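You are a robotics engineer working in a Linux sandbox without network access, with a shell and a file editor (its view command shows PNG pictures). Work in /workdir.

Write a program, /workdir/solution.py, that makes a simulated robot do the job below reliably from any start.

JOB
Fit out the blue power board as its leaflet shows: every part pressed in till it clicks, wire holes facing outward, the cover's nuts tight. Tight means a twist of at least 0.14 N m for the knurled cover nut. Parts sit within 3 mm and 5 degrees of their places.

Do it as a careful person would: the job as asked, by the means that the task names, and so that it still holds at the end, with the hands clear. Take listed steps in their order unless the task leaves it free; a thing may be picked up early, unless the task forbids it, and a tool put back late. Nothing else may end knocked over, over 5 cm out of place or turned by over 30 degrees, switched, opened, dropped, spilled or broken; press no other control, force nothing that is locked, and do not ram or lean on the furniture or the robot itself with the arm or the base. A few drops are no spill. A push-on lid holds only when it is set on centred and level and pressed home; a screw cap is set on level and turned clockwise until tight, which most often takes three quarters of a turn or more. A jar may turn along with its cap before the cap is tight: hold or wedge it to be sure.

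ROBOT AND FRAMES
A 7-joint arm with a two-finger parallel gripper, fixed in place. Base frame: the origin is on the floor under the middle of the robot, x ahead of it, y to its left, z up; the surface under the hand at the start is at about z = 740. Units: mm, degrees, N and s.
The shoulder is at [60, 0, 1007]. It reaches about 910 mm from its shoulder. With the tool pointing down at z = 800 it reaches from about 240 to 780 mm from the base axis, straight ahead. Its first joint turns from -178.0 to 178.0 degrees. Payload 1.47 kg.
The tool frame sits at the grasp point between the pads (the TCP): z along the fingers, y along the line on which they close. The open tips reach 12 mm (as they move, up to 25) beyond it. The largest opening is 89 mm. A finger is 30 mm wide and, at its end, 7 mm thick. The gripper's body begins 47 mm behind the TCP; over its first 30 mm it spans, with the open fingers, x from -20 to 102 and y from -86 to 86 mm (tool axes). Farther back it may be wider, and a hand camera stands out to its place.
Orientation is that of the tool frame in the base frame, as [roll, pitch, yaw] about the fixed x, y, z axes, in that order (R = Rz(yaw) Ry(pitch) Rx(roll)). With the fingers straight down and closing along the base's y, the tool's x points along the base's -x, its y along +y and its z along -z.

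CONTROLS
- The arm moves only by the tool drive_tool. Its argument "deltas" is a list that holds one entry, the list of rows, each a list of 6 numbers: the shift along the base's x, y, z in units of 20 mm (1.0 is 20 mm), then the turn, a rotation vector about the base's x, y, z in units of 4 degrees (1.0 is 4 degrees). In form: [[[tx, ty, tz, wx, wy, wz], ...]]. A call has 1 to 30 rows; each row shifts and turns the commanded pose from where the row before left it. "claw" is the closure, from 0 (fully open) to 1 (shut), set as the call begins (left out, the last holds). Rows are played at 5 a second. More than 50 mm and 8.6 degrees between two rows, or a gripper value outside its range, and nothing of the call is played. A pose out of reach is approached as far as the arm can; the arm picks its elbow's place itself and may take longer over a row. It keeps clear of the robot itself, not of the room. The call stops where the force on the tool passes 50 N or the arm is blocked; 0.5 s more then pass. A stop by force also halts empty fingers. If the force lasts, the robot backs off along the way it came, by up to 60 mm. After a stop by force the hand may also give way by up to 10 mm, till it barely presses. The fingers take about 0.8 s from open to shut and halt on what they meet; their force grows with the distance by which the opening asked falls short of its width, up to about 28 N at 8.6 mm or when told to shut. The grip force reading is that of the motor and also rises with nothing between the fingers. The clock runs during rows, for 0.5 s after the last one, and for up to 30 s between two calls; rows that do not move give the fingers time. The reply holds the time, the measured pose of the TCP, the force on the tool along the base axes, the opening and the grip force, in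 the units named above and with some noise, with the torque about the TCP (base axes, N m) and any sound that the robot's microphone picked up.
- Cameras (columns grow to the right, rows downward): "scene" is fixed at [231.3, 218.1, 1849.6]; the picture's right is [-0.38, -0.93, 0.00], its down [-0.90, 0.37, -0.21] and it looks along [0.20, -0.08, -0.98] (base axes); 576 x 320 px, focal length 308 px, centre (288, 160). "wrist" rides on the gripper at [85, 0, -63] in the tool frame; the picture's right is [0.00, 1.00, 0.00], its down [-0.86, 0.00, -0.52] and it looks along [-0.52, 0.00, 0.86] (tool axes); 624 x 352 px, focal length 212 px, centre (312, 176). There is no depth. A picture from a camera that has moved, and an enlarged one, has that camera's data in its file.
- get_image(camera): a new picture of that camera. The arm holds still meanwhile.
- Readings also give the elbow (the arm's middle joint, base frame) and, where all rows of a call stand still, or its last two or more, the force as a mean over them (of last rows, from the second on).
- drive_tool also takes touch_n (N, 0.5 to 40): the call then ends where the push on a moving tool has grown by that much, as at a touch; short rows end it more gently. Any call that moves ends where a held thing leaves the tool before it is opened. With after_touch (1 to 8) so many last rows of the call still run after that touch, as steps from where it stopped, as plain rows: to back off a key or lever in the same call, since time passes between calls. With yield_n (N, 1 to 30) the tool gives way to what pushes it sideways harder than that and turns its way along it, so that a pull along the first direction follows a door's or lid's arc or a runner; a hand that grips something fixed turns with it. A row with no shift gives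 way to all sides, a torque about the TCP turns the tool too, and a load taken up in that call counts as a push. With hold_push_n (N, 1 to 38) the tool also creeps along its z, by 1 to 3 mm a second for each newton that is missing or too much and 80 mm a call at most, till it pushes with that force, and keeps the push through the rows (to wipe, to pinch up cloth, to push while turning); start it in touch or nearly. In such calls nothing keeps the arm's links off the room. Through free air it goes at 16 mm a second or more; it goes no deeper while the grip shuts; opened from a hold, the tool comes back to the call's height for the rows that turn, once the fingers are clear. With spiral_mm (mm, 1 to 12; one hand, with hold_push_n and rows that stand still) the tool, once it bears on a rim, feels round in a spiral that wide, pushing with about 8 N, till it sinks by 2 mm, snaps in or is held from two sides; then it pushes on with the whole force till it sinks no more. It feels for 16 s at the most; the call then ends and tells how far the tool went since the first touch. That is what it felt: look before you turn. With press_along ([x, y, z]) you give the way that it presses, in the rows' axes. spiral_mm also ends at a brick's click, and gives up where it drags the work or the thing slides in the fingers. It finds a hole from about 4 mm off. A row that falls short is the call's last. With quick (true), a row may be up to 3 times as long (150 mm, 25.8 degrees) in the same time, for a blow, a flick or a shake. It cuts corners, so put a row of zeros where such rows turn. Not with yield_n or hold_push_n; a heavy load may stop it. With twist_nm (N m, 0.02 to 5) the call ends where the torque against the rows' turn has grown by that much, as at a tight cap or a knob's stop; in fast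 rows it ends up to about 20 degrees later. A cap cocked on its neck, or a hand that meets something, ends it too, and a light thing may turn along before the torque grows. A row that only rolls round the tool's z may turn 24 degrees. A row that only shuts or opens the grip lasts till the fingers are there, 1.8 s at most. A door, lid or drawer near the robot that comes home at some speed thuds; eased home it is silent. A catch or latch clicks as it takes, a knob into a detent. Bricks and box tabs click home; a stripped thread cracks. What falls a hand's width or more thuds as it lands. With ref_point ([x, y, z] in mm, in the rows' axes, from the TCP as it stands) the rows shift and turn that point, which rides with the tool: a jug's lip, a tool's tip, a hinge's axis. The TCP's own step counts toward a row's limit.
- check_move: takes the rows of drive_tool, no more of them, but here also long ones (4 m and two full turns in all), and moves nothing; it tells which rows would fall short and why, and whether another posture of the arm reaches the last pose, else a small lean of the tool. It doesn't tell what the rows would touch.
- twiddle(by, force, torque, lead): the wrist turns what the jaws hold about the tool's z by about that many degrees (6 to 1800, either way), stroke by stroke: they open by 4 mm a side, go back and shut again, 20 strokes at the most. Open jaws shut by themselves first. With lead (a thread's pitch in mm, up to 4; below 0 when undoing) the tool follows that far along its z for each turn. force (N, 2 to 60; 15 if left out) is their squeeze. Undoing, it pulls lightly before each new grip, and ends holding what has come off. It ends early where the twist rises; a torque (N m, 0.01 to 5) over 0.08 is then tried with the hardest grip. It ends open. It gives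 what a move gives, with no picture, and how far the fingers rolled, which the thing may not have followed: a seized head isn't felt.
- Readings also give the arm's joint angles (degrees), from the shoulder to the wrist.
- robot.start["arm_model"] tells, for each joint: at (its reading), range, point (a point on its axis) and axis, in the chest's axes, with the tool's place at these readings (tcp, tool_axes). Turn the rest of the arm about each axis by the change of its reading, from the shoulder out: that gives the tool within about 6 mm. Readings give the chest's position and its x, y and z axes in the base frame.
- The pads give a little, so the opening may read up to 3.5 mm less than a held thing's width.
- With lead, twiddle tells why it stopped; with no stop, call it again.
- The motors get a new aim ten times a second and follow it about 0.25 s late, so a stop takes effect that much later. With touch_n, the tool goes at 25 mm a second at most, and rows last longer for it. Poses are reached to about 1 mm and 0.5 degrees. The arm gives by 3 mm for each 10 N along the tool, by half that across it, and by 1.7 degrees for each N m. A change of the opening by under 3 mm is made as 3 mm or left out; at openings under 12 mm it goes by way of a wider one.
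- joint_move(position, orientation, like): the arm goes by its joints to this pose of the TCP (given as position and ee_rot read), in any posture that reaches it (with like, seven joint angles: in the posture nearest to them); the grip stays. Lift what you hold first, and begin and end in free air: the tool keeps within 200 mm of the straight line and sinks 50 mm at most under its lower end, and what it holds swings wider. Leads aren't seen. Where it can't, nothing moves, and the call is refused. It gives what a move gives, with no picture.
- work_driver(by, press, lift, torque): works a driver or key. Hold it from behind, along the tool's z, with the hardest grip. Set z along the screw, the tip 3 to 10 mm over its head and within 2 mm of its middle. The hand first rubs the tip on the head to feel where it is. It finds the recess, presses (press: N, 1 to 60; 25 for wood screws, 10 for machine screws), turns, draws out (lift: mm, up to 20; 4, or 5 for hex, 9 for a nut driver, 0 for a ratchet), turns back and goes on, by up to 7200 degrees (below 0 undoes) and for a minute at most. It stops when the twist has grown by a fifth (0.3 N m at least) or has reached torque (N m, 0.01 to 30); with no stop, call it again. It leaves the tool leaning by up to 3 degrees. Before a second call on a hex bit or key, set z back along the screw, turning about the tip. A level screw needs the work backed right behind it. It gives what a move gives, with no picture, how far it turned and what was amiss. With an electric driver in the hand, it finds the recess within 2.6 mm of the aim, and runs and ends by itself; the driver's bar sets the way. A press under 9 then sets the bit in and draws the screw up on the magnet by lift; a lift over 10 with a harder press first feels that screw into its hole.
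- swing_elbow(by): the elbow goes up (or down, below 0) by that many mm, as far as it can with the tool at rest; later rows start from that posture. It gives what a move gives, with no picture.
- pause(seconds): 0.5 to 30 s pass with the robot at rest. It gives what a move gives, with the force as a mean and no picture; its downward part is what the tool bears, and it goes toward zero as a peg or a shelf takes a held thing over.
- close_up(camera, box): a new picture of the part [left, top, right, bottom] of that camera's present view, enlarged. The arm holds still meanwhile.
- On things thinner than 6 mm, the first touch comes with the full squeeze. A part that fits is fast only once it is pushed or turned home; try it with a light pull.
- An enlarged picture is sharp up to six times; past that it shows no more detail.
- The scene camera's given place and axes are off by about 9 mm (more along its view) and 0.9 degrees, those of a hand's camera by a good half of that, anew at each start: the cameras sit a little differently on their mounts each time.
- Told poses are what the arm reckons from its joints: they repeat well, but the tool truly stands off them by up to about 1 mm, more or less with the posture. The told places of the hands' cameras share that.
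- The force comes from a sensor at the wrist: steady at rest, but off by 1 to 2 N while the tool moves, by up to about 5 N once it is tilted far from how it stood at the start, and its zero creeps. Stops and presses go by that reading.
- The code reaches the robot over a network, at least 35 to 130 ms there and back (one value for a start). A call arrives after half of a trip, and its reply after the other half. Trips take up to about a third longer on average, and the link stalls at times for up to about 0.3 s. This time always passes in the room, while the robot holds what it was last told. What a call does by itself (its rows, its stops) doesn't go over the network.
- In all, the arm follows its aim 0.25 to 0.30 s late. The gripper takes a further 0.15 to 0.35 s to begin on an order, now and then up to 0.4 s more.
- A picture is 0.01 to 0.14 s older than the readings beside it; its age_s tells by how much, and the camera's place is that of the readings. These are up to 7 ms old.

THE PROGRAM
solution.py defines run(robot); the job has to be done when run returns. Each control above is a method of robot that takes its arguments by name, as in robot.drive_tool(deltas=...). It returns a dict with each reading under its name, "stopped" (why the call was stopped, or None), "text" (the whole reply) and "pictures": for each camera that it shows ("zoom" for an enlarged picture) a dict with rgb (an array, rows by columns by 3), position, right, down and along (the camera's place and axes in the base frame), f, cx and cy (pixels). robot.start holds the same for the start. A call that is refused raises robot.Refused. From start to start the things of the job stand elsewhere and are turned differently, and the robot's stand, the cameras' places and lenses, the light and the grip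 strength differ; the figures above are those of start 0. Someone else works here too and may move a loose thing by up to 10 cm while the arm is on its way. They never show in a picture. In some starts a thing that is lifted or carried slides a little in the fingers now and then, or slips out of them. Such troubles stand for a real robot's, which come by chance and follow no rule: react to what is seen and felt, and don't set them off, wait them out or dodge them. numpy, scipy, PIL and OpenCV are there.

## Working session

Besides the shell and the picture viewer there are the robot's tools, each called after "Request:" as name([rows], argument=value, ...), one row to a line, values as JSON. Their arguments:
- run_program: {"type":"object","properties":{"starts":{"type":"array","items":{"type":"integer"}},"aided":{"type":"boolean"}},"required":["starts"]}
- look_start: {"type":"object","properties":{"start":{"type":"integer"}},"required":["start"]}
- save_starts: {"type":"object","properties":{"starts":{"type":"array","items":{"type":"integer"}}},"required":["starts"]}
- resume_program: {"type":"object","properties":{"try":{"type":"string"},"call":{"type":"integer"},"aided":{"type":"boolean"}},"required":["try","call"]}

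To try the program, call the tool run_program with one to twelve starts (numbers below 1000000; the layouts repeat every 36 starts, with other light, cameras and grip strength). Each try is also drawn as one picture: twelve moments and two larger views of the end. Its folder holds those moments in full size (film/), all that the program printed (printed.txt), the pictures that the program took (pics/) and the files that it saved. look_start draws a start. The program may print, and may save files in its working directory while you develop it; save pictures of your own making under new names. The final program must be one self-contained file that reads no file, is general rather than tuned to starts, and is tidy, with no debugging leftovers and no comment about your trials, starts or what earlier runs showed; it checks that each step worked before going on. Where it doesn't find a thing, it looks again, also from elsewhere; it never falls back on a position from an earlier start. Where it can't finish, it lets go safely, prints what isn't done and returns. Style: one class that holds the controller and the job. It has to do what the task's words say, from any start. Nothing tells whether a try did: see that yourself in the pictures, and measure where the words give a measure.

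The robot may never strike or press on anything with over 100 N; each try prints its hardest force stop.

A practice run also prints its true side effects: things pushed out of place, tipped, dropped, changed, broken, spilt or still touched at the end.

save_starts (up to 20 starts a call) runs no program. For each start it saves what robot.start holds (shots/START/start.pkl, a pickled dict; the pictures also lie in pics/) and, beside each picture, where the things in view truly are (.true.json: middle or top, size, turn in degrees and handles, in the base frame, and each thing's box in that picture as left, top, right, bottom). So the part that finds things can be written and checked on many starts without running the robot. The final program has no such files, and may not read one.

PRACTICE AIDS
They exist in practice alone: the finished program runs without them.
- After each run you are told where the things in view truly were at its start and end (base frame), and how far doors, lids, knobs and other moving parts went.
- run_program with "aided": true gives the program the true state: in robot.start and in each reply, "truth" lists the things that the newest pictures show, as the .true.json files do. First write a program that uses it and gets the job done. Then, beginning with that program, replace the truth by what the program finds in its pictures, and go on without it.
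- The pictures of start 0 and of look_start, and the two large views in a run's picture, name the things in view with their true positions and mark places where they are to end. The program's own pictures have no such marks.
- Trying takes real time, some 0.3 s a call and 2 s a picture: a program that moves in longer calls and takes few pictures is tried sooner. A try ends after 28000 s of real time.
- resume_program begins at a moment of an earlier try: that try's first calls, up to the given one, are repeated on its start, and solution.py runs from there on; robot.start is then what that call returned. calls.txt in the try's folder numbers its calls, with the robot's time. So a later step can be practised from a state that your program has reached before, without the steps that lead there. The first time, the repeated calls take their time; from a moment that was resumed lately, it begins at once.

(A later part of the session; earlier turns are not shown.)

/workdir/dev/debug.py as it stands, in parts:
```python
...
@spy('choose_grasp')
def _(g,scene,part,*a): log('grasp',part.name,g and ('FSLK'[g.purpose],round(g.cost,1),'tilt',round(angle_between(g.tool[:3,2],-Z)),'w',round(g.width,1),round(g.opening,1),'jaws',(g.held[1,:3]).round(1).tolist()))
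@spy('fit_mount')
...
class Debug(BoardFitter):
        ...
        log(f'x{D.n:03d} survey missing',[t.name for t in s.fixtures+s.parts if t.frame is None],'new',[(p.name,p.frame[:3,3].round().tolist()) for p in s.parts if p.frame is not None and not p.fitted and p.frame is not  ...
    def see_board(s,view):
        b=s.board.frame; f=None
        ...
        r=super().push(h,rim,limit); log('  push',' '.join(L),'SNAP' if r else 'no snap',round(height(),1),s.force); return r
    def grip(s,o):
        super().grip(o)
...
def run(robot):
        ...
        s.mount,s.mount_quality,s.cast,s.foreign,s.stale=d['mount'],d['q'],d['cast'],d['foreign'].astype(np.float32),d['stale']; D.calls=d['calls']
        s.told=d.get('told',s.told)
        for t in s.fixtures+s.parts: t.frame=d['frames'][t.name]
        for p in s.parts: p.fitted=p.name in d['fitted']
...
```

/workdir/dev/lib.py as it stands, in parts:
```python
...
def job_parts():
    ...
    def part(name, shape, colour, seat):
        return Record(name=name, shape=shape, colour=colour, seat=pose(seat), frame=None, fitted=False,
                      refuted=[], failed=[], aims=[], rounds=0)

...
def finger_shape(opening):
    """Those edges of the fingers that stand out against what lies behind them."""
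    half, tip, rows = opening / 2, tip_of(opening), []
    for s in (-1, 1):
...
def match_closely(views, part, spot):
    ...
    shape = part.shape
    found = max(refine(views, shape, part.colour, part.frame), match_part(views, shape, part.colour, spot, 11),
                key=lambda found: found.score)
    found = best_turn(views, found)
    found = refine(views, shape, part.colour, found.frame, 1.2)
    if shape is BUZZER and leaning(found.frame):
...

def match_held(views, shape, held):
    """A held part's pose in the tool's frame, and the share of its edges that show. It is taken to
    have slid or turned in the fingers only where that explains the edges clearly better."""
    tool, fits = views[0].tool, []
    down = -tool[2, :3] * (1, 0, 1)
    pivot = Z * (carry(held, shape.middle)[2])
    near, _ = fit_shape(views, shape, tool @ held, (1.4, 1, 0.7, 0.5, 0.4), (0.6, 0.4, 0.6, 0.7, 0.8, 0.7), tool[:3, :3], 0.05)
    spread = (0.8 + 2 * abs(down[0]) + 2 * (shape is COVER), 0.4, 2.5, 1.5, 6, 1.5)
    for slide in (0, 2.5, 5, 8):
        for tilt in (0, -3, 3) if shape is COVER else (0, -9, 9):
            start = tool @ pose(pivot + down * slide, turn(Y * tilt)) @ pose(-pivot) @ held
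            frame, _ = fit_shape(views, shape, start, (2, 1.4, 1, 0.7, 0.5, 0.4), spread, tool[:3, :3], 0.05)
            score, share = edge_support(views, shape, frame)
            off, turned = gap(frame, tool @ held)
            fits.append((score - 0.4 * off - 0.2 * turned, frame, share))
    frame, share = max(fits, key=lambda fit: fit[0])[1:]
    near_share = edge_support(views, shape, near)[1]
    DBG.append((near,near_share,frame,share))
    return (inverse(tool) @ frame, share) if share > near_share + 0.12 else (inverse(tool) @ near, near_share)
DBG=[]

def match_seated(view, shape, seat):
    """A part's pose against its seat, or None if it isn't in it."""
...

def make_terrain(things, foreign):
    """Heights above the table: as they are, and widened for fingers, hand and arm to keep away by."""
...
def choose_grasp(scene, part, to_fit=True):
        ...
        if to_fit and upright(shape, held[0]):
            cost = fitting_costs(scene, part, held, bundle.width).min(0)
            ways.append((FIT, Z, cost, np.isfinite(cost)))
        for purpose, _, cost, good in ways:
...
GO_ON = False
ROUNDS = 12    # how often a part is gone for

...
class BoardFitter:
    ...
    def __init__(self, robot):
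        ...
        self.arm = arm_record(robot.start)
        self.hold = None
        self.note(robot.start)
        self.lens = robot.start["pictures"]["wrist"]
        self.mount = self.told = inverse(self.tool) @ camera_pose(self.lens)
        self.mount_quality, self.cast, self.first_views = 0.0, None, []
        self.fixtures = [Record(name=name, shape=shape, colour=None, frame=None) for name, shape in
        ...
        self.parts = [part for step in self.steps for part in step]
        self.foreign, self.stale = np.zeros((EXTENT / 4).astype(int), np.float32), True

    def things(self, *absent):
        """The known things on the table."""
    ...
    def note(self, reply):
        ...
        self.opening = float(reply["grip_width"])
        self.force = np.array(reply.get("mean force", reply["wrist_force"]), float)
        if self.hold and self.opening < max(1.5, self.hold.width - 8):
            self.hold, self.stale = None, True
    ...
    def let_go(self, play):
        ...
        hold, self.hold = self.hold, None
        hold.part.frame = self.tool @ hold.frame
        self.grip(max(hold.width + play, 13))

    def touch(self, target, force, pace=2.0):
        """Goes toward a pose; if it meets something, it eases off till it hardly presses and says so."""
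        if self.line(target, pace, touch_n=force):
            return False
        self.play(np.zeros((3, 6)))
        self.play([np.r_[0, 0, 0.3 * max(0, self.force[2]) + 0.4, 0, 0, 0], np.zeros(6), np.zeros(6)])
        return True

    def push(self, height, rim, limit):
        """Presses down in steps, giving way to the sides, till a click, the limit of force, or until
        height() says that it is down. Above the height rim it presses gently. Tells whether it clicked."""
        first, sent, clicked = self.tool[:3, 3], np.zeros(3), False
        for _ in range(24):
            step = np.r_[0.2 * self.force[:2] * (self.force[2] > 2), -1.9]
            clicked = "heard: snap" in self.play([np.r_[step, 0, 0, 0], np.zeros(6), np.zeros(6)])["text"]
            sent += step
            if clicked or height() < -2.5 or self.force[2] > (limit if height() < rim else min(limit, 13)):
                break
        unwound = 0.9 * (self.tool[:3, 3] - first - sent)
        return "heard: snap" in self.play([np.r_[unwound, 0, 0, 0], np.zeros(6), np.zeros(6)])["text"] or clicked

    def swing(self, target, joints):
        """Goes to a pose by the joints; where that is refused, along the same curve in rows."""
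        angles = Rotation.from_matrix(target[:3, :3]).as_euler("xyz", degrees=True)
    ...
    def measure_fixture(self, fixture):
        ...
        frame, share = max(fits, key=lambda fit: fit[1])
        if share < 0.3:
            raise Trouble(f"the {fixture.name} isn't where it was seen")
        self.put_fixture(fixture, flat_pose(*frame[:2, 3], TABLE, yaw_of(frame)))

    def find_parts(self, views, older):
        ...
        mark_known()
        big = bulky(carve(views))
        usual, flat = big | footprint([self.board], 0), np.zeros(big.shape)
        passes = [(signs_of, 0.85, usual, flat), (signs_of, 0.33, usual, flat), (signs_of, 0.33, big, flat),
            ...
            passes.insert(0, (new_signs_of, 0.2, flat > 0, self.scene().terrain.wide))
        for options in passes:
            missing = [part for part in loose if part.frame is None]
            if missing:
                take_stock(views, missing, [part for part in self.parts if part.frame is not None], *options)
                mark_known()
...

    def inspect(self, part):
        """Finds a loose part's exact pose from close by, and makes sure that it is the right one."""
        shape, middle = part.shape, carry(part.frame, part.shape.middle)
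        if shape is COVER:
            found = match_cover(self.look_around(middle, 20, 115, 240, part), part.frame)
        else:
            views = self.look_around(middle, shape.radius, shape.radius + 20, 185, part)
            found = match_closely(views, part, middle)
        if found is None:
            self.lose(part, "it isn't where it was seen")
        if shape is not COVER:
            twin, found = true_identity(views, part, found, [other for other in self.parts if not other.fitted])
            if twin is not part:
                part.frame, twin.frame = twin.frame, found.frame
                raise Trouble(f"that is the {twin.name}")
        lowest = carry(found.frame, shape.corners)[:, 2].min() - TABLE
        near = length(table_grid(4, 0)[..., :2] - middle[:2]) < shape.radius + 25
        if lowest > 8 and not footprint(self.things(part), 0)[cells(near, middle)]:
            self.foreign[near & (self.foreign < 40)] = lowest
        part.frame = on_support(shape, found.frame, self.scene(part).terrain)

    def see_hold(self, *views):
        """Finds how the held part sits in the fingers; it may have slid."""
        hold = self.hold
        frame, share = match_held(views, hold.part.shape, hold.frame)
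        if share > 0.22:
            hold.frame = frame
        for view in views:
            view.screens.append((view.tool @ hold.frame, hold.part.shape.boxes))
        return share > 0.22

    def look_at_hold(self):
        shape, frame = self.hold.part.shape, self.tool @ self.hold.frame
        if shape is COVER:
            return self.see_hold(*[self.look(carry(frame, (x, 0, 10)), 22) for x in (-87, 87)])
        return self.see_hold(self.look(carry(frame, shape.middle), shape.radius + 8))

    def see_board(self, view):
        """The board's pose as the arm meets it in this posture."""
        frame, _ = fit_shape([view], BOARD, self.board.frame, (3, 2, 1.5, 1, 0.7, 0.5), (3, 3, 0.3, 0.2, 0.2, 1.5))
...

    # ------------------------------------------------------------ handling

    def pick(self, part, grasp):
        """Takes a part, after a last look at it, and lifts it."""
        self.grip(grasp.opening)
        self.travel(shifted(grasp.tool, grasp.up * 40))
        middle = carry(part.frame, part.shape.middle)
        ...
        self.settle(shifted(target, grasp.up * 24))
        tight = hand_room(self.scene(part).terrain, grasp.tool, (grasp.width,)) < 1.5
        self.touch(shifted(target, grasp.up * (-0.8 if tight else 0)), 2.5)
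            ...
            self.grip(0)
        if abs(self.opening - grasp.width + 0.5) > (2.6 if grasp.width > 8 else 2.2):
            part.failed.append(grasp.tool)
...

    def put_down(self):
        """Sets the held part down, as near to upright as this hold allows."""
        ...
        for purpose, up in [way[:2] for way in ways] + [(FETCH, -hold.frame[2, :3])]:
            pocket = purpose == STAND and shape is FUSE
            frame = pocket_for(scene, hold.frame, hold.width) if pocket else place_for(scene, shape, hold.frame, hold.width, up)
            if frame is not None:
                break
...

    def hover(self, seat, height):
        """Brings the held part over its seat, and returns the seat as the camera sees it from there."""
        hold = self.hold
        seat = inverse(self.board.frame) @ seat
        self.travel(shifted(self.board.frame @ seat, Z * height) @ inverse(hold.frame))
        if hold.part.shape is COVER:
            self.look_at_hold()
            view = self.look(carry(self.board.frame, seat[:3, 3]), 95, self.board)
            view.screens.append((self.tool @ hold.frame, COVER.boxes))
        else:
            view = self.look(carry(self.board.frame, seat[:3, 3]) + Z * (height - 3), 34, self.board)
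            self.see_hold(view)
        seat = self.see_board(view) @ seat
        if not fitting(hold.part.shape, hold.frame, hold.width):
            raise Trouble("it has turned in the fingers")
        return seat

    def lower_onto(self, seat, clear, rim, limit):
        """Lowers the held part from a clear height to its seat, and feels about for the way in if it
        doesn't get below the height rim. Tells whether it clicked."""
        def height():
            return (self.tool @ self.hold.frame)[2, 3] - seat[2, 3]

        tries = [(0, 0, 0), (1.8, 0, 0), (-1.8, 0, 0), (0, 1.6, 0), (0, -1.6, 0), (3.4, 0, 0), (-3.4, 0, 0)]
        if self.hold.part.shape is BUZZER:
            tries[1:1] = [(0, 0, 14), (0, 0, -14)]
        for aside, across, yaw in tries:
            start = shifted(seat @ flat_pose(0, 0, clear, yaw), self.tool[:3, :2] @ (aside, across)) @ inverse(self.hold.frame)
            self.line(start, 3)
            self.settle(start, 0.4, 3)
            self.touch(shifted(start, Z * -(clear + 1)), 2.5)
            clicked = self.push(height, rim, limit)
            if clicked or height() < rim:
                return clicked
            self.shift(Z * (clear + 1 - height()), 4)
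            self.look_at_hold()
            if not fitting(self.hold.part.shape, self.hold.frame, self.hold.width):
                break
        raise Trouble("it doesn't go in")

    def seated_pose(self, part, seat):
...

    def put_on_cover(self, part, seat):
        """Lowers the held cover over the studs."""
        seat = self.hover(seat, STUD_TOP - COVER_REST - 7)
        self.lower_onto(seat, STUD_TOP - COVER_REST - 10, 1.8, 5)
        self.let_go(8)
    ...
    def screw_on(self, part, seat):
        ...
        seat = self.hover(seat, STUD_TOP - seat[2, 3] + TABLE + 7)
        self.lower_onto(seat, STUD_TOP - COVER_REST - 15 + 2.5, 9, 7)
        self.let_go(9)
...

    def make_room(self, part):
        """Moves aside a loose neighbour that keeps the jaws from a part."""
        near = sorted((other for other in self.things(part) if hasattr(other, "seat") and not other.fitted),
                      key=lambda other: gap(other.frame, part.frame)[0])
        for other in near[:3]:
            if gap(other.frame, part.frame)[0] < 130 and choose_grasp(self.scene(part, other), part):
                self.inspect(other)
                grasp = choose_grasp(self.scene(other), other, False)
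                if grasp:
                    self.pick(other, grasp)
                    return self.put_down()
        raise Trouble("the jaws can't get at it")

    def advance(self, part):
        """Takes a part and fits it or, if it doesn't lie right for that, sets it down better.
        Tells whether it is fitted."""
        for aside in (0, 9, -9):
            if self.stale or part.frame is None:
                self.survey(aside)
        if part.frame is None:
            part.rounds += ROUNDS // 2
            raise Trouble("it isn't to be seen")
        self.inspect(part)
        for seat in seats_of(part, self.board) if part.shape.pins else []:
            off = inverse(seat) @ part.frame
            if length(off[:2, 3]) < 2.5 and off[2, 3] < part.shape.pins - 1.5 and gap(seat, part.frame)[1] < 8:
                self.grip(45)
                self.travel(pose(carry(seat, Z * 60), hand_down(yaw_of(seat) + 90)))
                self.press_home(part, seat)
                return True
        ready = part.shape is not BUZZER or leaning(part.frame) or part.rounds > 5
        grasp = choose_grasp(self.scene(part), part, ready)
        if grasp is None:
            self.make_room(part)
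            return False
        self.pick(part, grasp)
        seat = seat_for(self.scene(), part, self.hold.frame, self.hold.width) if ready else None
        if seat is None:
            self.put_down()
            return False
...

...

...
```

View /tmp/a.png

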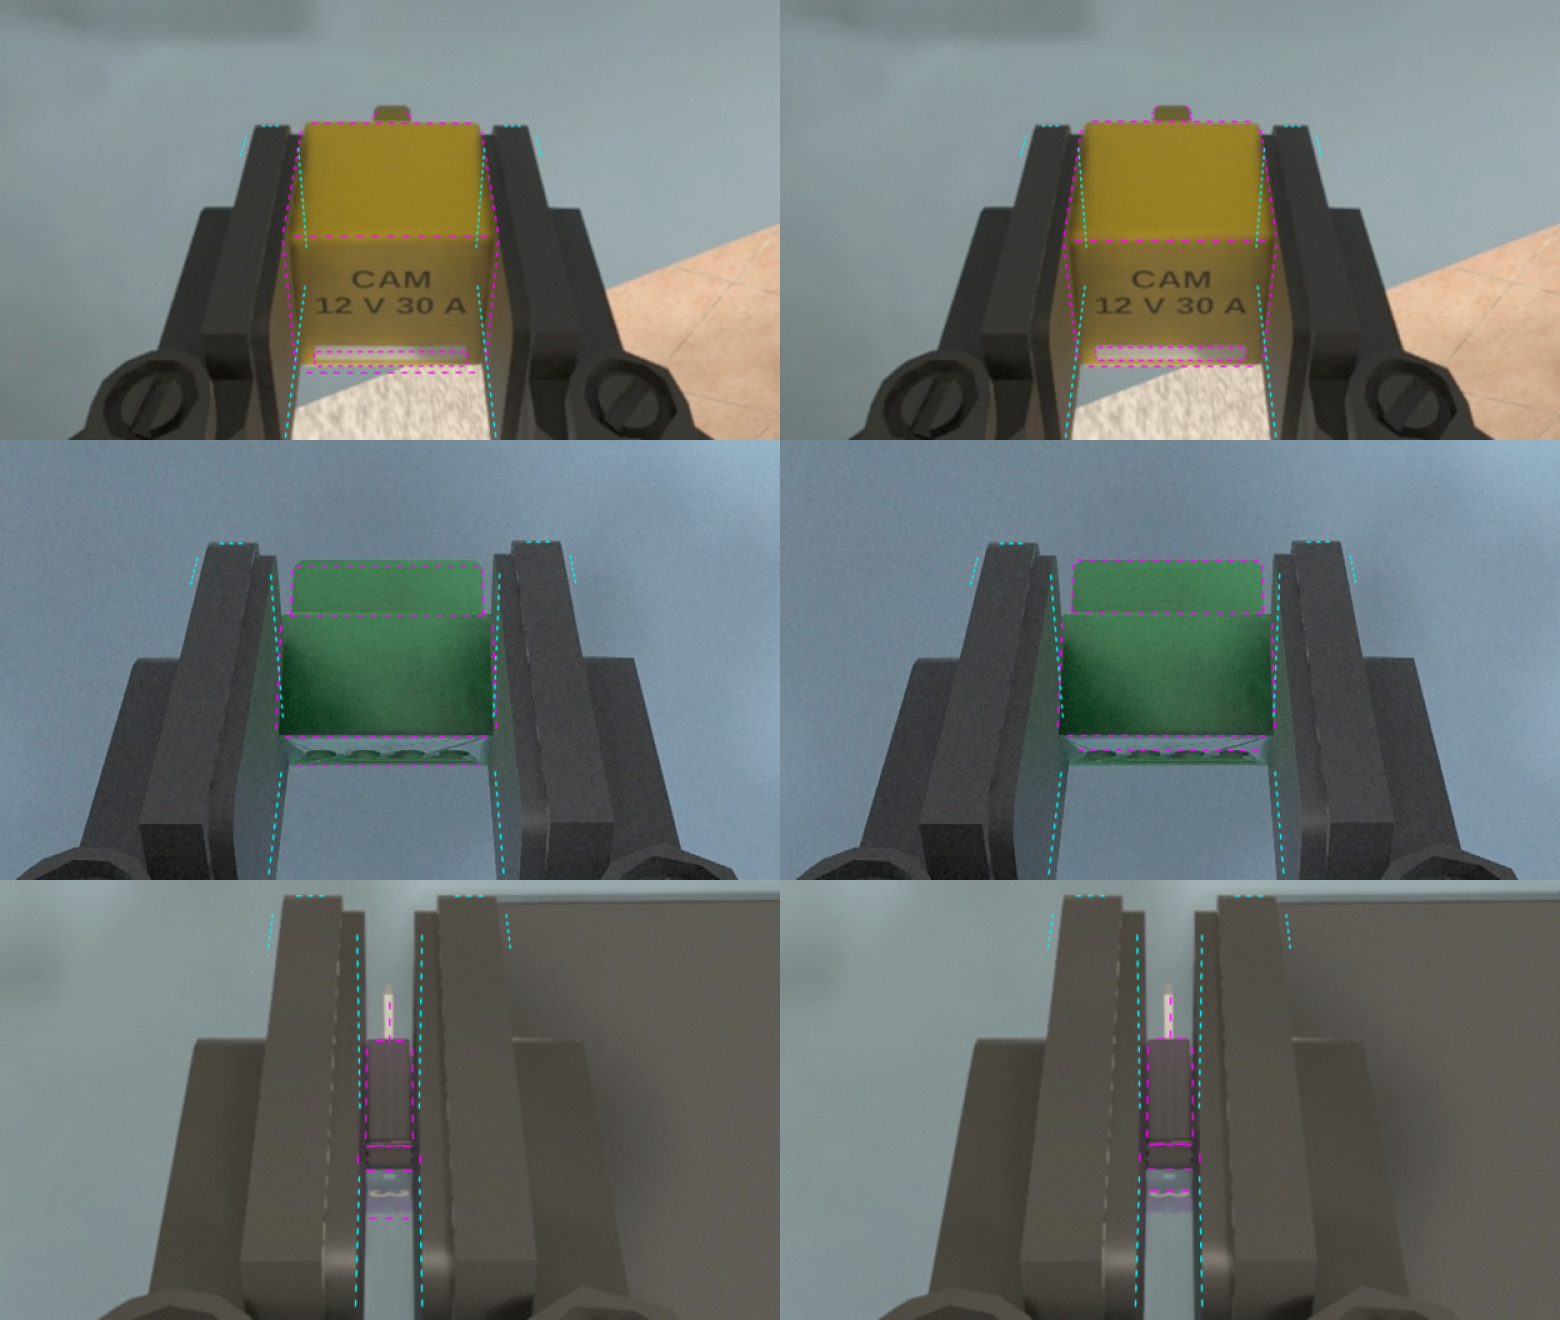

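```bash
cd /workdir/runs; ls 020_start3 | grep -v '^[xs][0-9]'; for d in 017_start0 020_start3 020_start14 020_start27 020_start28; do grep -h 'mount' $d/printed.txt; python3 - $d <<'E'
import re,sys,numpy as np,collections
D=collections.defaultdict(list); B=[]
for l in open(sys.argv[1]+'/printed.txt'):
    m=re.search(r'insp (.*?) \[([-\d. ]+)\] up \[([-\d., ]+)\] low ([-\d.]+)',l)
    if m and -4<float(m.group(4))<1.5:
        up=np.abs([float(x) for x in m.group(3).replace(',',' ').split()]); D[m.group(1).split()[-1]+'xyz'[up.argmax()]].append(float(m.group(4)))
print({k:(round(float(np.median(v)),1),round(float(np.std(v)),1),len(v)) for k,v in D.items()})
E
done; tail -3 020_start3/calls.txt | cut -c1-300; grep -n "def fit_mount" -A3 ../dev/src/d_view.py | head -3; cat ../dev/fit_fing.py | head -40
```

```text
calls.txt
film
film.png
pics
printed.txt
solution.py
[7 10s 8] mount [  4.6   3.4 -12.6] [-0.5 -0.6  0.6] 0.97
{'fusex': (-0.6, 0.2, 12), 'fusez': (-0.2, 0.3, 14)}
[9 12s 12] mount [3.1 3.2 -14.1] [0.2 -0 0.7] 0.76
[59 88s 136] mount [3 2.9 -13.9] [0.1 -0.1 0.5] 0.96
{'fusex': (-0.6, 0.3, 10), 'nutz': (0.2, 0.1, 2), 'relayx': (-0.4, 0.5, 6), 'relayz': (-0.7, 0.2, 5), 'buzzerz': (-0.5, 0.4, 12), 'terminaly': (-0.2, 0.4, 29), 'terminalz': (-0.3, 0.9, 6), 'terminalx': (-0.0, 0.0, 1)}
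[7 10s 8] mount [-2.4 1 -2] [-0.2 -0.5 -0.1] 0.63
[57 82s 146] mount [-2.8 0.6 -2.2] [-0.4 -0.2 -0.3] 0.93
{'fusex': (-0.9, 0.4, 17), 'fusey': (-0.6, 0.0, 1), 'nutz': (0.0, 0.0, 1), 'relayx': (-1.2, 0.2, 4), 'relayz': (-1.0, 0.3, 4), 'buzzerz': (-1.0, 0.3, 12), 'modulez': (-0.1, 0.0, 2), 'terminaly': (-0.8, 0.4, 36), 'terminalx': (-0.6, 0.2, 3), 'terminalz': (-0.7, 0.2, 5)}
[7 10s 7] mount [-2.2 1.1 6.9] [0.2 -0.3 0.3] 0.92
[57 85s 135] mount [-2.8 1.2 6] [0.3 0.2 0.3] 0.97
{'fusex': (-0.3, 0.2, 26), 'nutz': (0.7, 0.2, 3), 'relayx': (-0.1, 0.3, 5), 'relayz': (-0.2, 0.2, 6), 'buzzerz': (-0.6, 0.1, 2), 'modulez': (0.2, 0.0, 1), 'terminaly': (-0.2, 0.5, 33), 'terminalz': (-0.0, 0.2, 3), 'terminalx': (1.3, 0.0, 1)}
[7 10s 8] mount [6 1.2 0.3] [0.3 1.1 0.1] 0.81
[57 89s 142] mount [6.5 1.5 2] [0.4 0.4 0.1] 0.95
{'fusex': (-0.7, 0.4, 13), 'nutz': (0.4, 0.4, 4), 'relayx': (-0.6, 0.2, 9), 'relayz': (-0.2, 0.5, 14), 'buzzerx': (-0.6, 0.0, 1), 'buzzerz': (-0.3, 0.4, 6), 'buzzery': (0.1, 0.8, 2), 'modulez': (-0.4, 0.3, 2), 'terminaly': (-0.6, 0.5, 23), 'terminalz': (-0.2, 0.5, 19), 'terminalx': (-0.1, 0.3, 5)}
4492 6618.3 s drive_tool
4493 6619.5 s drive_tool
4494 6620.9 s drive_tool
131:def fit_mount(views, mount):
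132-    """The camera's true place on the tool, from pictures of the fingers at different openings."""
133-    shapes = [finger_shape(view.opening) for view in views]
from tools import *
import tools
mount=np.load('dev/mount0.npy')
def tipz(w): return np.sqrt(55**2-(w/2-9)**2)-29.9
def fing(P,w):
    p=Record(**P); t=tipz(w); rows=[]; boxes=[]
    for s in(-1,1):
        y=lambda d:s*(w/2+d)
        # pad face: far edge, near edge, end edge
        rows.append(edge((-p.px,y(p.py),t-32),(-p.px,y(p.py),t-5),-X,-s*Y,1.5))
        rows.append(edge((-11,y(p.py),t-p.pz),(11,y(p.py),t-p.pz),Z,-s*Y,1.5))
        rows.append(edge((p.px,y(p.py),t-32),(p.px,y(p.py),t-5),X,-s*Y,1.5))
        rows.append(edge((p.bx,y(p.by),t-9),(p.bx,y(p.by),t-4),X,s*Y,1.5))
        rows.append(edge((p.bx,y(p.by),t-32),(p.bx,y(p.by),t-12),X,s*Y,1.5))
        rows.append(edge((p.rx,y(p.ry),t-28),(p.rx,y(p.ry),t-14),X,s*Y,1.5))
        rows.append(edge((p.rx,y(8),t-p.rz),(p.rx,y(11),t-p.rz),X,Z,1.5))
        rows.append(edge((p.bx-1,y(2.5),t-p.tz),(p.bx-1,y(5.5),t-p.tz),X,Z,1))
    return make_shape(rows,[])
d='runs/005_start0/'
G=[]
for n,w in[('0',88.8),('0.5',44.8),('0.8',17.6)]:
    v=load(f'{d}fing{n}_zoom.pkl',mount); G.append(dict(views=[v],frame=v.tool.copy(),arg=(w,),spread=(.01,)*6,slack=.01))
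P=dict(px=15,py=0,pz=1,bx=16,by=6.5,rx=8,ry=12,rz=10,tz=.5)
ims=[draw(g['views'][0],fing(P,*g['arg']),g['frame'],up=1,gain=2.2)[::-1,::-1] for g in G]
mount=fitdims(G,fing,P,['px','pz','bx','by','rx','ry','rz','tz'],mount=mount,fitmount=True,reaches=(2,1.5,1,1,.7,.5,.4,.3,.3))
print(mount[:3,3],turn_vector(mount[:3,:3]@MOUNT[:3,:3].T))
ims+=[draw(g['views'][0],fing(P,*g['arg']),g['frame'],up=1,gain=2.2)[::-1,::-1] for g in G]
grid(ims,'pics/a.png')
```

```bash
cd /workdir/dev; export OMP_NUM_THREADS=1 OPENBLAS_NUM_THREADS=1; python3 - <<'E'
from ed import *
block("def match_held(","def match_seated(",'''def match_held(views, shape, held):
    """A held part's pose in the tool's frame, and the share of its edges that show. It is taken to
    have slid far, or turned in the fingers, only where that explains the edges clearly better."""
    tool, fits = views[0].tool, []
    down = -tool[2, :3] * (1, 0, 1)
    pivot = Z * (carry(held, shape.middle)[2])
    for slide in (0 * Z, 1.2 * Z, 2.5 * down, 5 * down, 8 * down, -2.5 * Z):
        for tilt in (0, -3, 3) if shape is COVER else (0, -5, 5, -11, 11):
            spread = (0.7 + 2 * (shape is COVER), 0.4, 0.7, 0.8, 3 if tilt else 0.4, 0.8)
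            start = tool @ pose(pivot + slide, turn(Y * tilt)) @ pose(-pivot) @ held
            frame, _ = fit_shape(views, shape, start, (2, 1.4, 1, 0.7, 0.5, 0.4), spread, tool[:3, :3], 0.05)
            share = edge_support(views, shape, frame)[1]
            off = length(carry(frame, shape.middle) - carry(tool @ held, shape.middle))
            doubt = 0.02 * off + (tilt != 0) * (0.02 if shape is COVER else 0.14 + 0.004 * gap(frame, tool @ held)[1])
            fits.append((share - doubt, inverse(tool) @ frame, share))
    return max(fits, key=lambda fit: fit[0])[1:]


''')
E
python3 build.py; cat > q.py <<'E'
from tools import *
import lib
P={p.name:p for s in job_parts() for p in s}
rows=[]; ims=[]; lab=[]
for run in ('020_start3','020_start14','020_start27'):
    for f in sorted(glob.glob(f'/workdir/runs/{run}/x*_held.pkl')):
        n=int(os.path.basename(f)[1:4])
        if not glob.glob(f'/workdir/runs/{run}/x{n-1:03d}_last.pkl'): continue
        r=rec(run,n); sh=P[r.part].shape
        for v in r.views: add_backdrop(v,[Record(shape=P[k].shape if k in P else dict(board=BOARD).get(k,SMALL_TRAY if 'small' in k else RELAY_TRAY),frame=fr,colour=P[k].colour if k in P else None) for k,fr in r.things.items()])
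        h,s=match_held(r.views,sh,r.prior); t=r.views[0].tool
        d=carry(h,sh.middle)-carry(r.prior,sh.middle); tu=turn_vector(h[:3,:3]@r.prior[:3,:3].T)[1]
        rows.append((r.part.split()[-1],angle_between(t[:3,2],-Z)>45,*d,tu,s))
        if length(d)>3.2 or abs(tu)>4:
            v=r.views[0]; ims.append(crop(v,carry(t@h,sh.middle),sh.radius*1.2,190,draw(v,sh,t@h,draw(v,sh,t@r.prior,None,(0,255,255),gain=1.4)))); lab.append('%s %d %.0f %.0f %.2f'%(run[-2:],n,length(d),tu,s))
for k in sorted({r[:2] for r in rows}):
    a=np.array([r[2:] for r in rows if r[:2]==k]); print(k,len(a),np.median(a,0),np.median(np.abs(a-np.median(a,0)),0)*1.5)
print(len(ims),len(rows)); grid(ims[:40],'/tmp/a.png',8,labels=lab)
E
time python3 q.py
```

```text
('buzzer', np.False_) 26 [-0.13  0.05  0.75  0.    0.74] [0.27 0.07 0.73 0.02 0.03]
('cover', np.False_) 3 [-0.13 -0.    0.9  -0.16  0.76] [0.16 0.02 0.56 0.2  0.  ]
('fuse', np.False_) 43 [-0.05  0.    0.3   0.01  0.62] [0.26 0.08 0.64 0.02 0.18]
('fuse', np.True_) 53 [ 0.1  -0.01  0.49  0.02  0.81] [0.26 0.09 0.59 0.05 0.07]
('module', np.False_) 5 [0.2  0.04 0.73 0.01 0.66] [0.55 0.02 1.16 0.15 0.14]
('nut', np.False_) 7 [-0.42  0.    0.8  -0.04  0.83] [0.66 0.05 0.31 0.15 0.05]
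('relay', np.False_) 25 [-0.43  0.02  1.14  0.03  0.7 ] [0.34 0.05 0.19 0.05 0.07]
('relay', np.True_) 7 [-0.17 -0.    0.1   0.02  0.72] [0.23 0.17 0.32 0.15 0.02]
('terminal', np.False_) 34 [-0.34 -0.    1.02  0.02  0.68] [0.29 0.09 0.48 0.07 0.05]
('terminal', np.True_) 69 [-0.14 -0.    0.42  0.05  0.68] [0.27 0.05 0.73 0.06 0.06]
7 272
real	1m5.837s
user	1m4.130s
sys	0m0.626s
```

View /tmp/a.png

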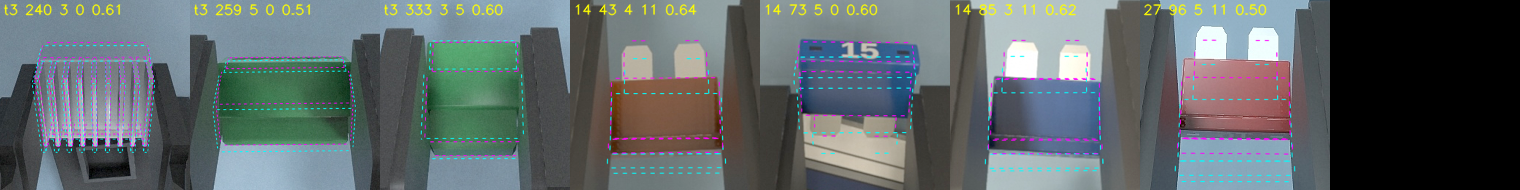

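```bash
cd /workdir/dev; export OMP_NUM_THREADS=1 OPENBLAS_NUM_THREADS=1; python3 - <<'E'
from ed import *
sub("else (0, -5, 5, -11, 11):","else (0, -5, 5, -11, 11, -22, 22):")
sub("    half, tip, rows = opening / 2, tip_of(opening), []","    half, tip, rows = opening / 2, tip_of(opening) - 0.5, []")
sub('''refuted=[], failed=[], aims=[], rounds=0)''','''refuted=[], failed=[], aims=[], rounds=0, drags=0)''')
sub("def match_seated(",'''def match_board(views, known):
    """The board's pose near a known one, and the share of its edges that show; the last view is wide."""
    fits = []
    for start in (known, *likely_shifts(views[-1:], BOARD, known, 10, 4)):
        frame, _ = fit_shape(views, BOARD, start, (2.5, 1.6, 1, 0.7, 0.5), (1.5, 1.5, 0.4, 0.2, 0.2, 1.5), slack=0.05)
        fits.append((flat_pose(*frame[:3, 3], yaw_of(frame)), edge_support(views, BOARD, frame)[1]))
    return max(fits, key=lambda fit: fit[1] - 0.012 * gap(fit[0], known)[0])


def match_seated(''')
sub('''    found = max(refine(views, shape, part.colour, part.frame), match_part(views, shape, part.colour, spot, 11),
                key=lambda found: found.score)
    found = best_turn(views, found)
''','''    found = refine(views, shape, part.colour, part.frame)
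    for radius in (11, 26):
        found = max(found, match_part(views, shape, part.colour, spot, radius), key=lambda found: found.score)
        if found.share > 0.5 and found.fill > 0.5:
            break
    found = best_turn(views, found)
''')
sub('''def make_terrain(''','''def out_of_bounds(foreign):
    """Where no part is looked for: deep in the leaflet or a wall, and in or beyond other kit."""
    kit = (foreign > 0) & (foreign <= 36) & (table_grid(4, 0)[..., 1] < 0)
    kit = ndimage.binary_opening(ndimage.binary_closing(kit, np.ones((3, 3))), np.ones((15, 15)))
    beyond = np.logical_or.accumulate(kit[:, ::-1], 1)[:, ::-1]
    return ndimage.binary_erosion(beyond | (foreign > 36), iterations=3, border_value=1)


def make_terrain(''')
# ---- controller
sub('''ROUNDS = 12    # how often a part is gone for''','''ROUNDS = 20    # how often a part is gone for
RISKY = 6.5    # a grasp that costs more is put off till the part has been drawn into the open''')
sub('''        self.hold = None
        self.note(robot.start)''','''        self.hold, self.zero, self.clicks = None, np.zeros(3), 0
        self.note(robot.start)''')
sub('''self.mount_quality, self.cast, self.first_views = 0.0, None, []''','''self.mount_quality, self.levelled, self.cast, self.first_views = 0.0, 0, None, []''')
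sub('''reply["wrist_force"]), float)
''','''reply["wrist_force"]), float) - self.zero
        self.clicks += "heard: snap" in reply.get("text", "")
''')
block("    def touch(self, target","    def swing(",'''    def touch(self, target, force, pace=2.0):
        """Goes from free air toward a pose; if it meets something, it eases off till it hardly presses
        and says so."""
        self.zero = self.zero + self.force
        if self.line(target, pace, touch_n=force):
            return False
        self.play(np.zeros((3, 6)))
        self.play([np.r_[0, 0, 0.3 * max(0, self.force[2]) + 0.4, 0, 0, 0], np.zeros(6), np.zeros(6)])
        return True

    def push(self, height, rim, limit):
        """Presses down in steps, giving way to the sides, till a click, the limit of force, or until
        height() says that it is down. Above the height rim it presses gently."""
        first, sent, clicks = self.tool[:3, 3], np.zeros(3), self.clicks
        for _ in range(24):
            step = np.r_[0.2 * self.force[:2] * (self.force[2] > 2), -1.9]
            self.play([np.r_[step, 0, 0, 0], np.zeros(6), np.zeros(6)])
            sent += step
            if self.clicks > clicks or height() < -2.5 or self.force[2] > (limit if height() < rim else min(limit, 13)):
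                break
        self.play([np.r_[0.9 * (self.tool[:3, 3] - first - sent), 0, 0, 0], np.zeros(6), np.zeros(6)])

''')
sub('''        hold.part.frame = self.tool @ hold.frame
''','''        hold.part.frame, hold.part.failed = self.tool @ hold.frame, []
''')
sub('''        if share < 0.3:
            raise Trouble(f"the {fixture.name} isn't''','''        if share < 0.3:
            self.stale = True
            raise Trouble(f"the {fixture.name} isn't''')
sub('''        big = bulky(carve(views))
''','''        heights = carve(views)
        big, fence = bulky(heights), out_of_bounds(strangers(heights, self.things()))
''')
sub('''        for options in passes:
            missing = [part for part in loose if part.frame is None]
            if missing:
                take_stock(views, missing, [part for part in self.parts if part.frame is not None], *options)''','''        for signs, least, shunned, ground in passes:
            missing = [part for part in loose if part.frame is None]
            if missing:
                known = [part for part in self.parts if part.frame is not None]
                take_stock(views, missing, known, signs, least, shunned | fence, ground)''')
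block("    def inspect(self, part):","    def see_hold(",'''    def inspect(self, part):
        """Finds a loose part's exact pose from close by, and makes sure that it is the right one."""
        shape = part.shape
        for _ in range(2):
            middle = carry(part.frame, shape.middle)
            if shape is COVER:
                views = self.look_around(middle, 20, 115, 240, part)
                found = match_cover(views, part.frame)
            else:
                views = self.look_around(middle, shape.radius, shape.radius + 22, 185, part)
                found = match_closely(views, part, middle)
            if found is None:
                self.lose(part, "it isn't where it was seen")
            part.frame = found.frame
            if length(carry(found.frame, shape.middle) - middle) < 17:
                break
        if shape is not COVER:
            twin, found = true_identity(views, part, found, [other for other in self.parts if not other.fitted])
            if twin is not part:
                elsewhere, twin.frame = twin.frame, found.frame
                if elsewhere is None or any(within(twin.shape, elsewhere, place, 5) for place in part.refuted):
                    self.lose(part, f"that is the {twin.name}")
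                part.refuted.append(carry(found.frame, shape.middle))
                part.frame = elsewhere
                raise Trouble(f"that is the {twin.name}")
        middle, lowest = carry(found.frame, shape.middle), carry(found.frame, shape.corners)[:, 2].min() - TABLE
        near = length(table_grid(4, 0)[..., :2] - middle[:2]) < shape.radius + 25
        if lowest > 8 and not footprint(self.things(part), 0)[cells(near, middle)]:
            self.foreign[near & (self.foreign < 40)] = lowest
        part.frame = on_support(shape, found.frame, self.scene(part).terrain)
        if abs(lowest) < 1.8 and shape is not COVER:
            self.level_camera(part.frame[2, 3] - found.frame[2, 3])

    def level_camera(self, sunk):
        """Corrects the camera's place, so that on the whole things are seen neither in nor over the table."""
        self.levelled += 1
        self.mount = shifted(self.mount, -Z * sunk / (self.levelled + 2))

''')
block("    def see_board(self, view):","    # ------------------------------------------------------------ handling",'''    def see_board(self, *views):
        """The board's pose as the arm meets it in this posture."""
        frame, share = match_board(views, self.board.frame)
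        if share < 0.27:
            self.stale = self.board_doubted = True
            raise Trouble("the board isn't where it was")
        if gap(frame, self.board.frame)[0] > 2.5:
            self.put_fixture(self.board, flat_pose(*frame[:2, 3], TABLE, yaw_of(frame)))
        return frame

''')
sub('''.astype(int), np.float32), True
''','''.astype(int), np.float32), True
        self.board_doubted = False
''')
block("        tight = hand_room(self.scene(part).terrain, grasp.tool","        if abs(self.opening - grasp.width + 0.5)",'''        room = hand_room(self.scene(part).terrain, grasp.tool, (grasp.width, grasp.opening))
        if self.touch(shifted(target, grasp.up * (-2.4 if room < 1.2 else 0)), 2.5):
            error = self.tool[2, 3] - 0.4 - (target[2, 3] - room)
            target = shifted(target, Z * error * (abs(error) < 1.5 and room < 1.2))
        else:
            self.line(target, 4)
        if (self.tool[:3, 3] - target[:3, 3]) @ grasp.up < 2.5:
            self.grip(0)
''')
sub('''        self.grip(grasp.opening)
        self.travel(shifted(grasp.tool, grasp.up * 40))''','''        part.drags = min(part.drags, 1)
        self.grip(grasp.opening)
        self.travel(shifted(grasp.tool, grasp.up * 40))''')
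sub('''    def put_down(self):''','''    def draw(self, part, drag):
        """Draws a part over what it lies on, by its top, with the shut fingers."""
        part.drags += 1
        self.grip(0)
        self.travel(shifted(drag.tool, Z * 14))
        self.settle(shifted(drag.tool, Z * 14))
        if not self.touch(shifted(drag.tool, Z * -3), 2):
            raise Trouble("the fingers didn't meet it")
        count = int(length(drag.way) / 2.5)
        self.play([np.zeros(6)] * 2 + [np.r_[drag.way / count, 0, 0, 0]] * count, hold_push_n=3, press_along=[0, 0, -1])
        self.shift(Z * 35, 12)
        part.frame, part.failed = shifted(part.frame, 0.7 * drag.way), []
        for fixture in self.fixtures:
            if fixture.frame is not None and (np.abs(carry(inverse(fixture.frame), drag.tool[:3, 3])[:2])
                                              < np.array(fixture.shape.size) / 2 + 30).all():
                self.measure_fixture(fixture)

    def put_down(self):''')
sub('''            pocket = purpose == STAND and shape is FUSE
            frame = pocket_for(scene, hold.frame, hold.width) if pocket else place_for(scene, shape, hold.frame, hold.width, up)
''','''            frame = place_for(scene, shape, hold.frame, hold.width, up)
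''')
block("    def hover(self, seat, height):","    def put_on_cover(",'''    def hover(self, seat, height):
        """Brings the held part over its seat, and returns the seat as the camera sees it from there."""
        hold = self.hold
        self.travel(shifted(seat, Z * height) @ inverse(hold.frame))
        if hold.part.shape is COVER:
            self.look_at_hold()
            views = []
        else:
            views = [self.look(seat[:3, 3] + Z * (height - 3), 34, self.board)]
            self.see_hold(*views)
        views.append(self.look(seat[:3, 3], 75 if views else 95, self.board))
        views[-1].screens.append((self.tool @ hold.frame, hold.part.shape.boxes))
        seat = inverse(self.board.frame) @ seat
        seat = self.see_board(*views) @ seat
        self.check_hold(seat)
        return seat

    def check_hold(self, seat):
        """Makes sure that the held part, which may have slid or turned, can still be fitted."""
        hold, scene = self.hold, self.scene()
        tool = shifted(seat, Z * (max(hold.part.shape.caught + 1.5, 6))) @ inverse(hold.frame)
        if not upright(hold.part.shape, hold.frame) or hand_room(scene.terrain, tool, (hold.width,)) < 0:
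            raise Trouble("it has shifted in the fingers")

    def lower_onto(self, seat, clear, rim, deep, limit):
        """Lowers the held part from a clear height to its seat, and feels about for the way in till it
        clicks or gets below the height deep. Above the height rim it is pressed gently."""
        def height():
            return (self.tool @ self.hold.frame)[2, 3] - seat[2, 3]

        tries = [(0, 0, 0), (1.8, 0, 0), (-1.8, 0, 0), (0, 1.6, 0), (0, -1.6, 0), (3.4, 0, 0), (-3.4, 0, 0)]
        if self.hold.part.shape is BUZZER:
            tries[1:1] = [(0, 0, 14), (0, 0, -14)]
        ways, clicks = unit(self.tool[:3, :2].T * (1, 1, 0)), self.clicks
        for aside, across, yaw in tries:
            start = shifted(seat @ flat_pose(0, 0, clear, yaw), (aside, across) @ ways) @ inverse(self.hold.frame)
            self.line(start, 3)
            self.settle(start, 0.4, 3)
            self.touch(shifted(start, Z * -(clear + 1)), 2.5)
            if self.clicks == clicks:
                self.push(height, rim, limit)
            if self.clicks > clicks or height() < deep:
                return
            self.shift(Z * (clear + 1 - height()), 4)
            self.look_at_hold()
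            self.check_hold(seat)
        self.board_doubted = True
        raise Trouble("it doesn't go in")

    def seated_pose(self, part, seat):
        """A part's pose against its seat, seen from where the hand is, or None if it isn't there."""
        view = self.look(carry(seat, part.shape.body.mean(0)), part.shape.radius + 10, part)
        return match_seated(view, part.shape, seat)

    def press_in(self, part, seat):
        """Presses the held part into its socket, and tells whether it clicked."""
        shape = part.shape
        seat = self.hover(seat, shape.pins + 9)
        clicks = self.clicks
        self.lower_onto(seat, shape.pins + 3.5, shape.pins - 0.6, shape.caught + 1, 21)
        self.let_go(6)
        self.shift(Z * (shape.body[1, 2] + 18), 12)
        return self.clicks > clicks

    def press_home(self, part, seat):
        """Gives a part that stands in its socket the last push, with the shut fingertips."""
        shape, scene = part.shape, self.scene(part)
        top = carry(part.frame, Z * shape.body[1, 2])
        yaws = yaw_of(seat) + np.arange(0, 360, 90) + 90 * (shape in TERMINALS.values())
        tools = pose(np.r_[top[:2], seat[2, 3] + shape.body[1, 2] + tip_of(0)], [hand_down(yaw) for yaw in yaws])
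        costs = np.array([0, 1, 0, 1]) + 9 * (hand_room(scene.terrain, tools, (0,)) < 0)
        home = tools[cheapest(scene.arm, scene.terrain, scene.joints, tools, costs) or 0]
        above = shifted(home, Z * (part.frame[2, 3] - seat[2, 3] + 4))
        self.grip(0)
        self.travel(shifted(above, Z * 12))
        self.line(above, 6)
        self.settle(above)
        clicks = self.clicks
        self.touch(home, 2.5)
        if self.clicks == clicks:
            self.push(lambda: self.tool[2, 3] - home[2, 3], 99, 38)
        left = self.tool[2, 3] - home[2, 3]
        self.shift(Z * 25, 12)
        if self.clicks == clicks:
            self.grip(45)
            off = self.seated_pose(part, seat)
            if off is None or off[2, 3] > 0.9 or abs(left) > 1.5:
                raise Trouble("it hasn't clicked home")

''')
sub("STUD_TOP - COVER_REST - 10, 1.8, 5)","STUD_TOP - COVER_REST - 10, 1.8, 1.8, 5)")
sub("STUD_TOP - COVER_REST - 15 + 2.5, 9, 7)","STUD_TOP - COVER_REST - 15 + 2.5, 9, 9, 7)")
block("    def make_room(self, part):","    def free_hand(",'''    def make_room(self, part):
        """Moves aside a loose neighbour that keeps the jaws from a part; tells whether there is one."""
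        near = sorted((other for other in self.parts if other is not part and other.frame is not None and not other.fitted),
                      key=lambda other: gap(other.frame, part.frame)[0])
        for other in near[:3]:
            grasp = gap(other.frame, part.frame)[0] < 130 and choose_grasp(self.scene(part, other), part)
            if grasp and grasp.risk < RISKY + 2:
                self.inspect(other)
                grasp = choose_grasp(self.scene(other), other, False)
                if grasp:
                    self.pick(other, grasp)
                    self.put_down()
                    return True
        return False

    def take(self, part, to_fit):
        """Picks a part up or, if it lies awkwardly, makes that easier. Tells whether it is held."""
        scene = self.scene(part)
        grasp = choose_grasp(scene, part, to_fit)
        if grasp is None or grasp.risk > RISKY:
            drag = part.drags < 3 and part.shape is not COVER and choose_drag(scene, part, 3)
            if not drag and (grasp is None or len(part.failed) > 1):
                if self.make_room(part):
                    return False
                drag = part.shape is not COVER and choose_drag(scene, part, -9)
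            if drag:
                self.draw(part, drag)
                return False
        if grasp is None:
            raise Trouble("the jaws can't get at it")
        self.pick(part, grasp)
        return True

    def advance(self, part):
        """Takes a part and fits it or, if it doesn't lie right for that, sets it down better.
        Tells whether it is fitted."""
        for aside in (0, 9, -9):
            if self.stale or part.frame is None:
                self.survey(aside)
        if part.frame is None:
            part.rounds += ROUNDS // 2
            raise Trouble("it isn't to be seen")
        if self.board_doubted:
            self.measure_fixture(self.board)
            self.board_doubted = False
        self.inspect(part)
        for seat in seats_of(part, self.board) if part.shape.pins else []:
            off = inverse(seat) @ part.frame
            if length(off[:2, 3]) < 2.5 and off[2, 3] < part.shape.pins - 0.4 and gap(seat, part.frame)[1] < 12:
                self.press_home(part, seat)
                return True
        to_fit = part.shape is not BUZZER or leaning(part.frame) or part.rounds > 5
        if not self.take(part, to_fit):
            return False
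        seat = seat_for(self.scene(), part, self.hold.frame, self.hold.width) if to_fit else None
        if seat is None:
            self.put_down()
            return False
        if part.shape.pins:
            return self.press_in(part, seat)
        (self.put_on_cover if part.shape is COVER else self.screw_on)(part, seat)
        return True

''')
block("    def fit_out(self):","def run(robot):",'''    def fit(self, part):
        """Goes for a part till it is fitted or has had its rounds."""
        while not part.fitted and part.rounds < ROUNDS:
            part.rounds += 1
            try:
                if self.advance(part):
                    part.fitted, part.frame = True, self.board.frame @ part.seat
            except (Trouble, self.robot.Refused) as trouble:
                print(f"{part.name}: {trouble}")
                self.free_hand()

    def fit_out(self):
        """Works through the leaflet's steps in their order."""
        for aside in (0, 9, -9):
            try:
                if self.stale:
                    self.survey(aside)
            except (Trouble, self.robot.Refused) as trouble:
                print(f"While looking over the table: {trouble}")
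        for step in self.steps * (self.board.frame is not None):
            # The leaning hand needs the next socket empty, and its wrist is freer facing away from the base.
            inward = step[0].shape is FUSE and self.board.frame[:2, 0] @ unit(self.board.frame[:2, 3]) < -0.5
            for part in step[::-1] if inward else step:
                self.fit(part)
            if not all(part.fitted for part in step) and not GO_ON:
                break
        self.free_hand()
        left = [part.name for part in self.parts if not part.fitted]
        print("Not fitted: " + ", ".join(left) if left else "The board is fitted out.")


''')
sub("(shape in TERMINALS.values())",'(part.colour == "green")')
# ---- debug wrapper
block("    def see_board(s,view):","    def grip(s,o):",'''    def see_board(s,*views):
        b=s.board.frame; f=None
        try: f=super().see_board(*views); return f
        finally: log(keep('board',list(views),[(BOARD,b if f is None else f)],prior=b,hold=s.hold and s.hold.frame),'board',*(['NONE'] if f is None else rel(f,b)),edge_support(views,BOARD,b if f is None else f)[1])
    def touch(s,target,*a):
        c=s.clicks; r=super().touch(target,*a); log('  touch',r,s.tool[:3,3]-target[:3,3],s.force,'zero',s.zero,'SNAP'*(s.clicks>c)); return r
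    def push(s,height,rim,limit):
        L=[]; c=s.clicks
        def h():
            v=height(); t=f'{v:.1f}:{s.force[2]:.0f}'
            if not L or L[-1]!=t: L.append(t)
            return v
        super().push(h,rim,limit); log('  push',' '.join(L),'SNAP' if s.clicks>c else 'no snap',round(height(),1),s.force)
    def draw(s,part,drag): log('drag',part.name,drag.way,'tilt',round(angle_between(drag.tool[:3,2],-Z))); super().draw(part,drag)
    def measure_fixture(s,f): b=f.frame; super().measure_fixture(f); log('fixture',f.name,f.frame[:2,3],round(yaw_of(f.frame),1),*rel(f.frame,b))
    def level_camera(s,k): super().level_camera(k); log('  level',k)
''')
sub("('FSLK'[g.purpose],round(g.cost,1),","('FSLK'[g.purpose],round(g.cost,1),'risk',round(g.risk,1),")
sub("        s.told=d.get('told',s.told)\n","        s.told=d.get('told',s.told); s.levelled=5\n")
E
sed -i 's/    elif t.startswith(.push.)/    elif t.startswith("drag"): out.append(" D")\n&/' lg.sh
python3 build.py; python3 -m pyflakes lib.py 2>/dev/null | head; sed -i 's/    for p in parts:\n        seq//' sim.py; python3 - <<'E'
s=open('/workdir/dev/sim.py').read()
s=s.replace("    for p in parts:\n        seq","    if F[0].frame[:2,0]@unit(F[0].frame[:2,3])<-.5: parts[:6]=parts[:6][::-1]\n    for p in parts:\n        seq")
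open('/workdir/dev/sim.py','w').write(s)
E
(python3 sim.py 14 27 12 > o1.txt &  python3 sim.py 3 28 31 > o2.txt; wait); cat o1.txt o2.txt
```

```text
14 87 yef:LF23/0z7 blf:LF20/4z8 ref:DLF20/4z8 brf:LF20/4z8 orf:LF20/4z8 puf:LF20/0z6 coc:F0/0 len:F0/0 rin:F0/0 blr:SF0/0 grr:SF0/0 yer:SF0/0 ter:LSF0/0 bub:SF0/0 mom:SF0/0 6 t:F18/0 2 t:LF22/0 4 t:DF16/0 3 t:LF25/0 5 t:LF22/0
27 98 puf:D! orf:DLF20/4z8 brf:LF20/4z8 ref:LF20/4z8 blf:LF20/4z8 yef:F15/0z6 coc:F0/0 len:KLLLS?F0/0 rin:F0/0 blr:F23/0 grr:F23/0 yer:LF25/0 ter:F30/0 bub:SF0/0 mom:F0/0 6 t:LF25/0 2 t:F?29/0 4 t:F25/0 3 t:F25/0 5 t:LF22/0
12 93 puf:LLLLLL orf:F21/4z9 brf:LF20/4z8 ref:LF20/4z8 blf:LF20/4z8 yef:LF20/0z6 coc:F0/0 len:F0/0 rin:F0/0 blr:F31/0 grr:F30/0 yer:F29/0 ter:SF0/0 bub:SF0/0 mom:F0/0 6 t:LF22/0 2 t:F31/0 4 t:LF22/0 3 t:F24/0 5 t:F23/0
3 91 puf:F5/0z5 orf:LF?20/3z9 brf:LF?20/3z9 ref:LF?20/3z9 blf:LF?20/3z9 yef:F22/0z6 coc:F0/0 len:F0/0 rin:F0/0 blr:F23/0 grr:LF22/0 yer:LF22/0 ter:F30/0 bub:LSF0/0 mom:F1/0 6 t:LF22/0 2 t:F28/0 4 t:LF22/0 3 t:F25/2 5 t:F28/2
28 78 puf:LF20/0z6 orf:LF20/4z8 brf:DL?F20/4z8 ref:LF20/4z8 blf:DLF20/4z8 yef:F23/1z5 coc:F0/0 len:F0/0 rin:F0/0 blr:F31/0 grr:F0/0 yer:F30/0 ter:F30/0 bub:SF0/0 mom:F0/0 6 t:LF22/0 2 t:LF22/0 4 t:LF22/0 3 t:LF25/0 5 t:LF22/0
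31 93 yef:LF23/0z7 blf:LF20/4z8 ref:LF20/4z8 brf:DLF20/4z8 orf:F18/4z7 puf:LF20/0z6 coc:F0/0 len:F0/0 rin:F0/0 blr:LF22/0 grr:F30/0 yer:LF25/0 ter:F30/0 bub:SF0/0 mom:F0/0 6 t:LF22/2 2 t:LF22/0 4 t:F28/1 3 t:F28/1 5 t:DDDL?F22/0
```

```bash
cd /workdir/dev; export OMP_NUM_THREADS=1 OPENBLAS_NUM_THREADS=1; python3 - <<'E'
from ed import *
sub('''            cost = fitting_costs(scene, part, held, bundle.width).min(0)
            ways.append((FIT, Z, cost, np.isfinite(cost)))''','''            costs = fitting_costs(scene, part, held, bundle.width)
            if np.isfinite(costs).any():
                tools = shifted(seats_of(part, scene.fixtures[0]), Z * 20) @ inverse(held[0])
                cost = costs[reachable(scene.arm, scene.terrain, tools)[1]].min(0, initial=np.inf)
                ways.append((FIT, Z, cost, np.isfinite(cost)))''')
E
cat > exp4.py <<'E'
CAP=900
ONLY=('fuse',)
E
python3 build.py debug.py exp4.py; timeout 200 python3 sim.py 12
```

```text
12 74 puf:LF20/4z8 orf:F21/4z9 brf:LF20/4z8 ref:LF20/4z8 blf:LF20/4z8 yef:LF20/0z6 coc:F0/0 len:F0/0 rin:F0/0 blr:F31/0 grr:F30/0 yer:F29/0 ter:SF0/0 bub:SF0/0 mom:F0/0 6 t:LF22/0 2 t:F31/0 4 t:LF22/0 3 t:F24/0 5 t:F23/0
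```

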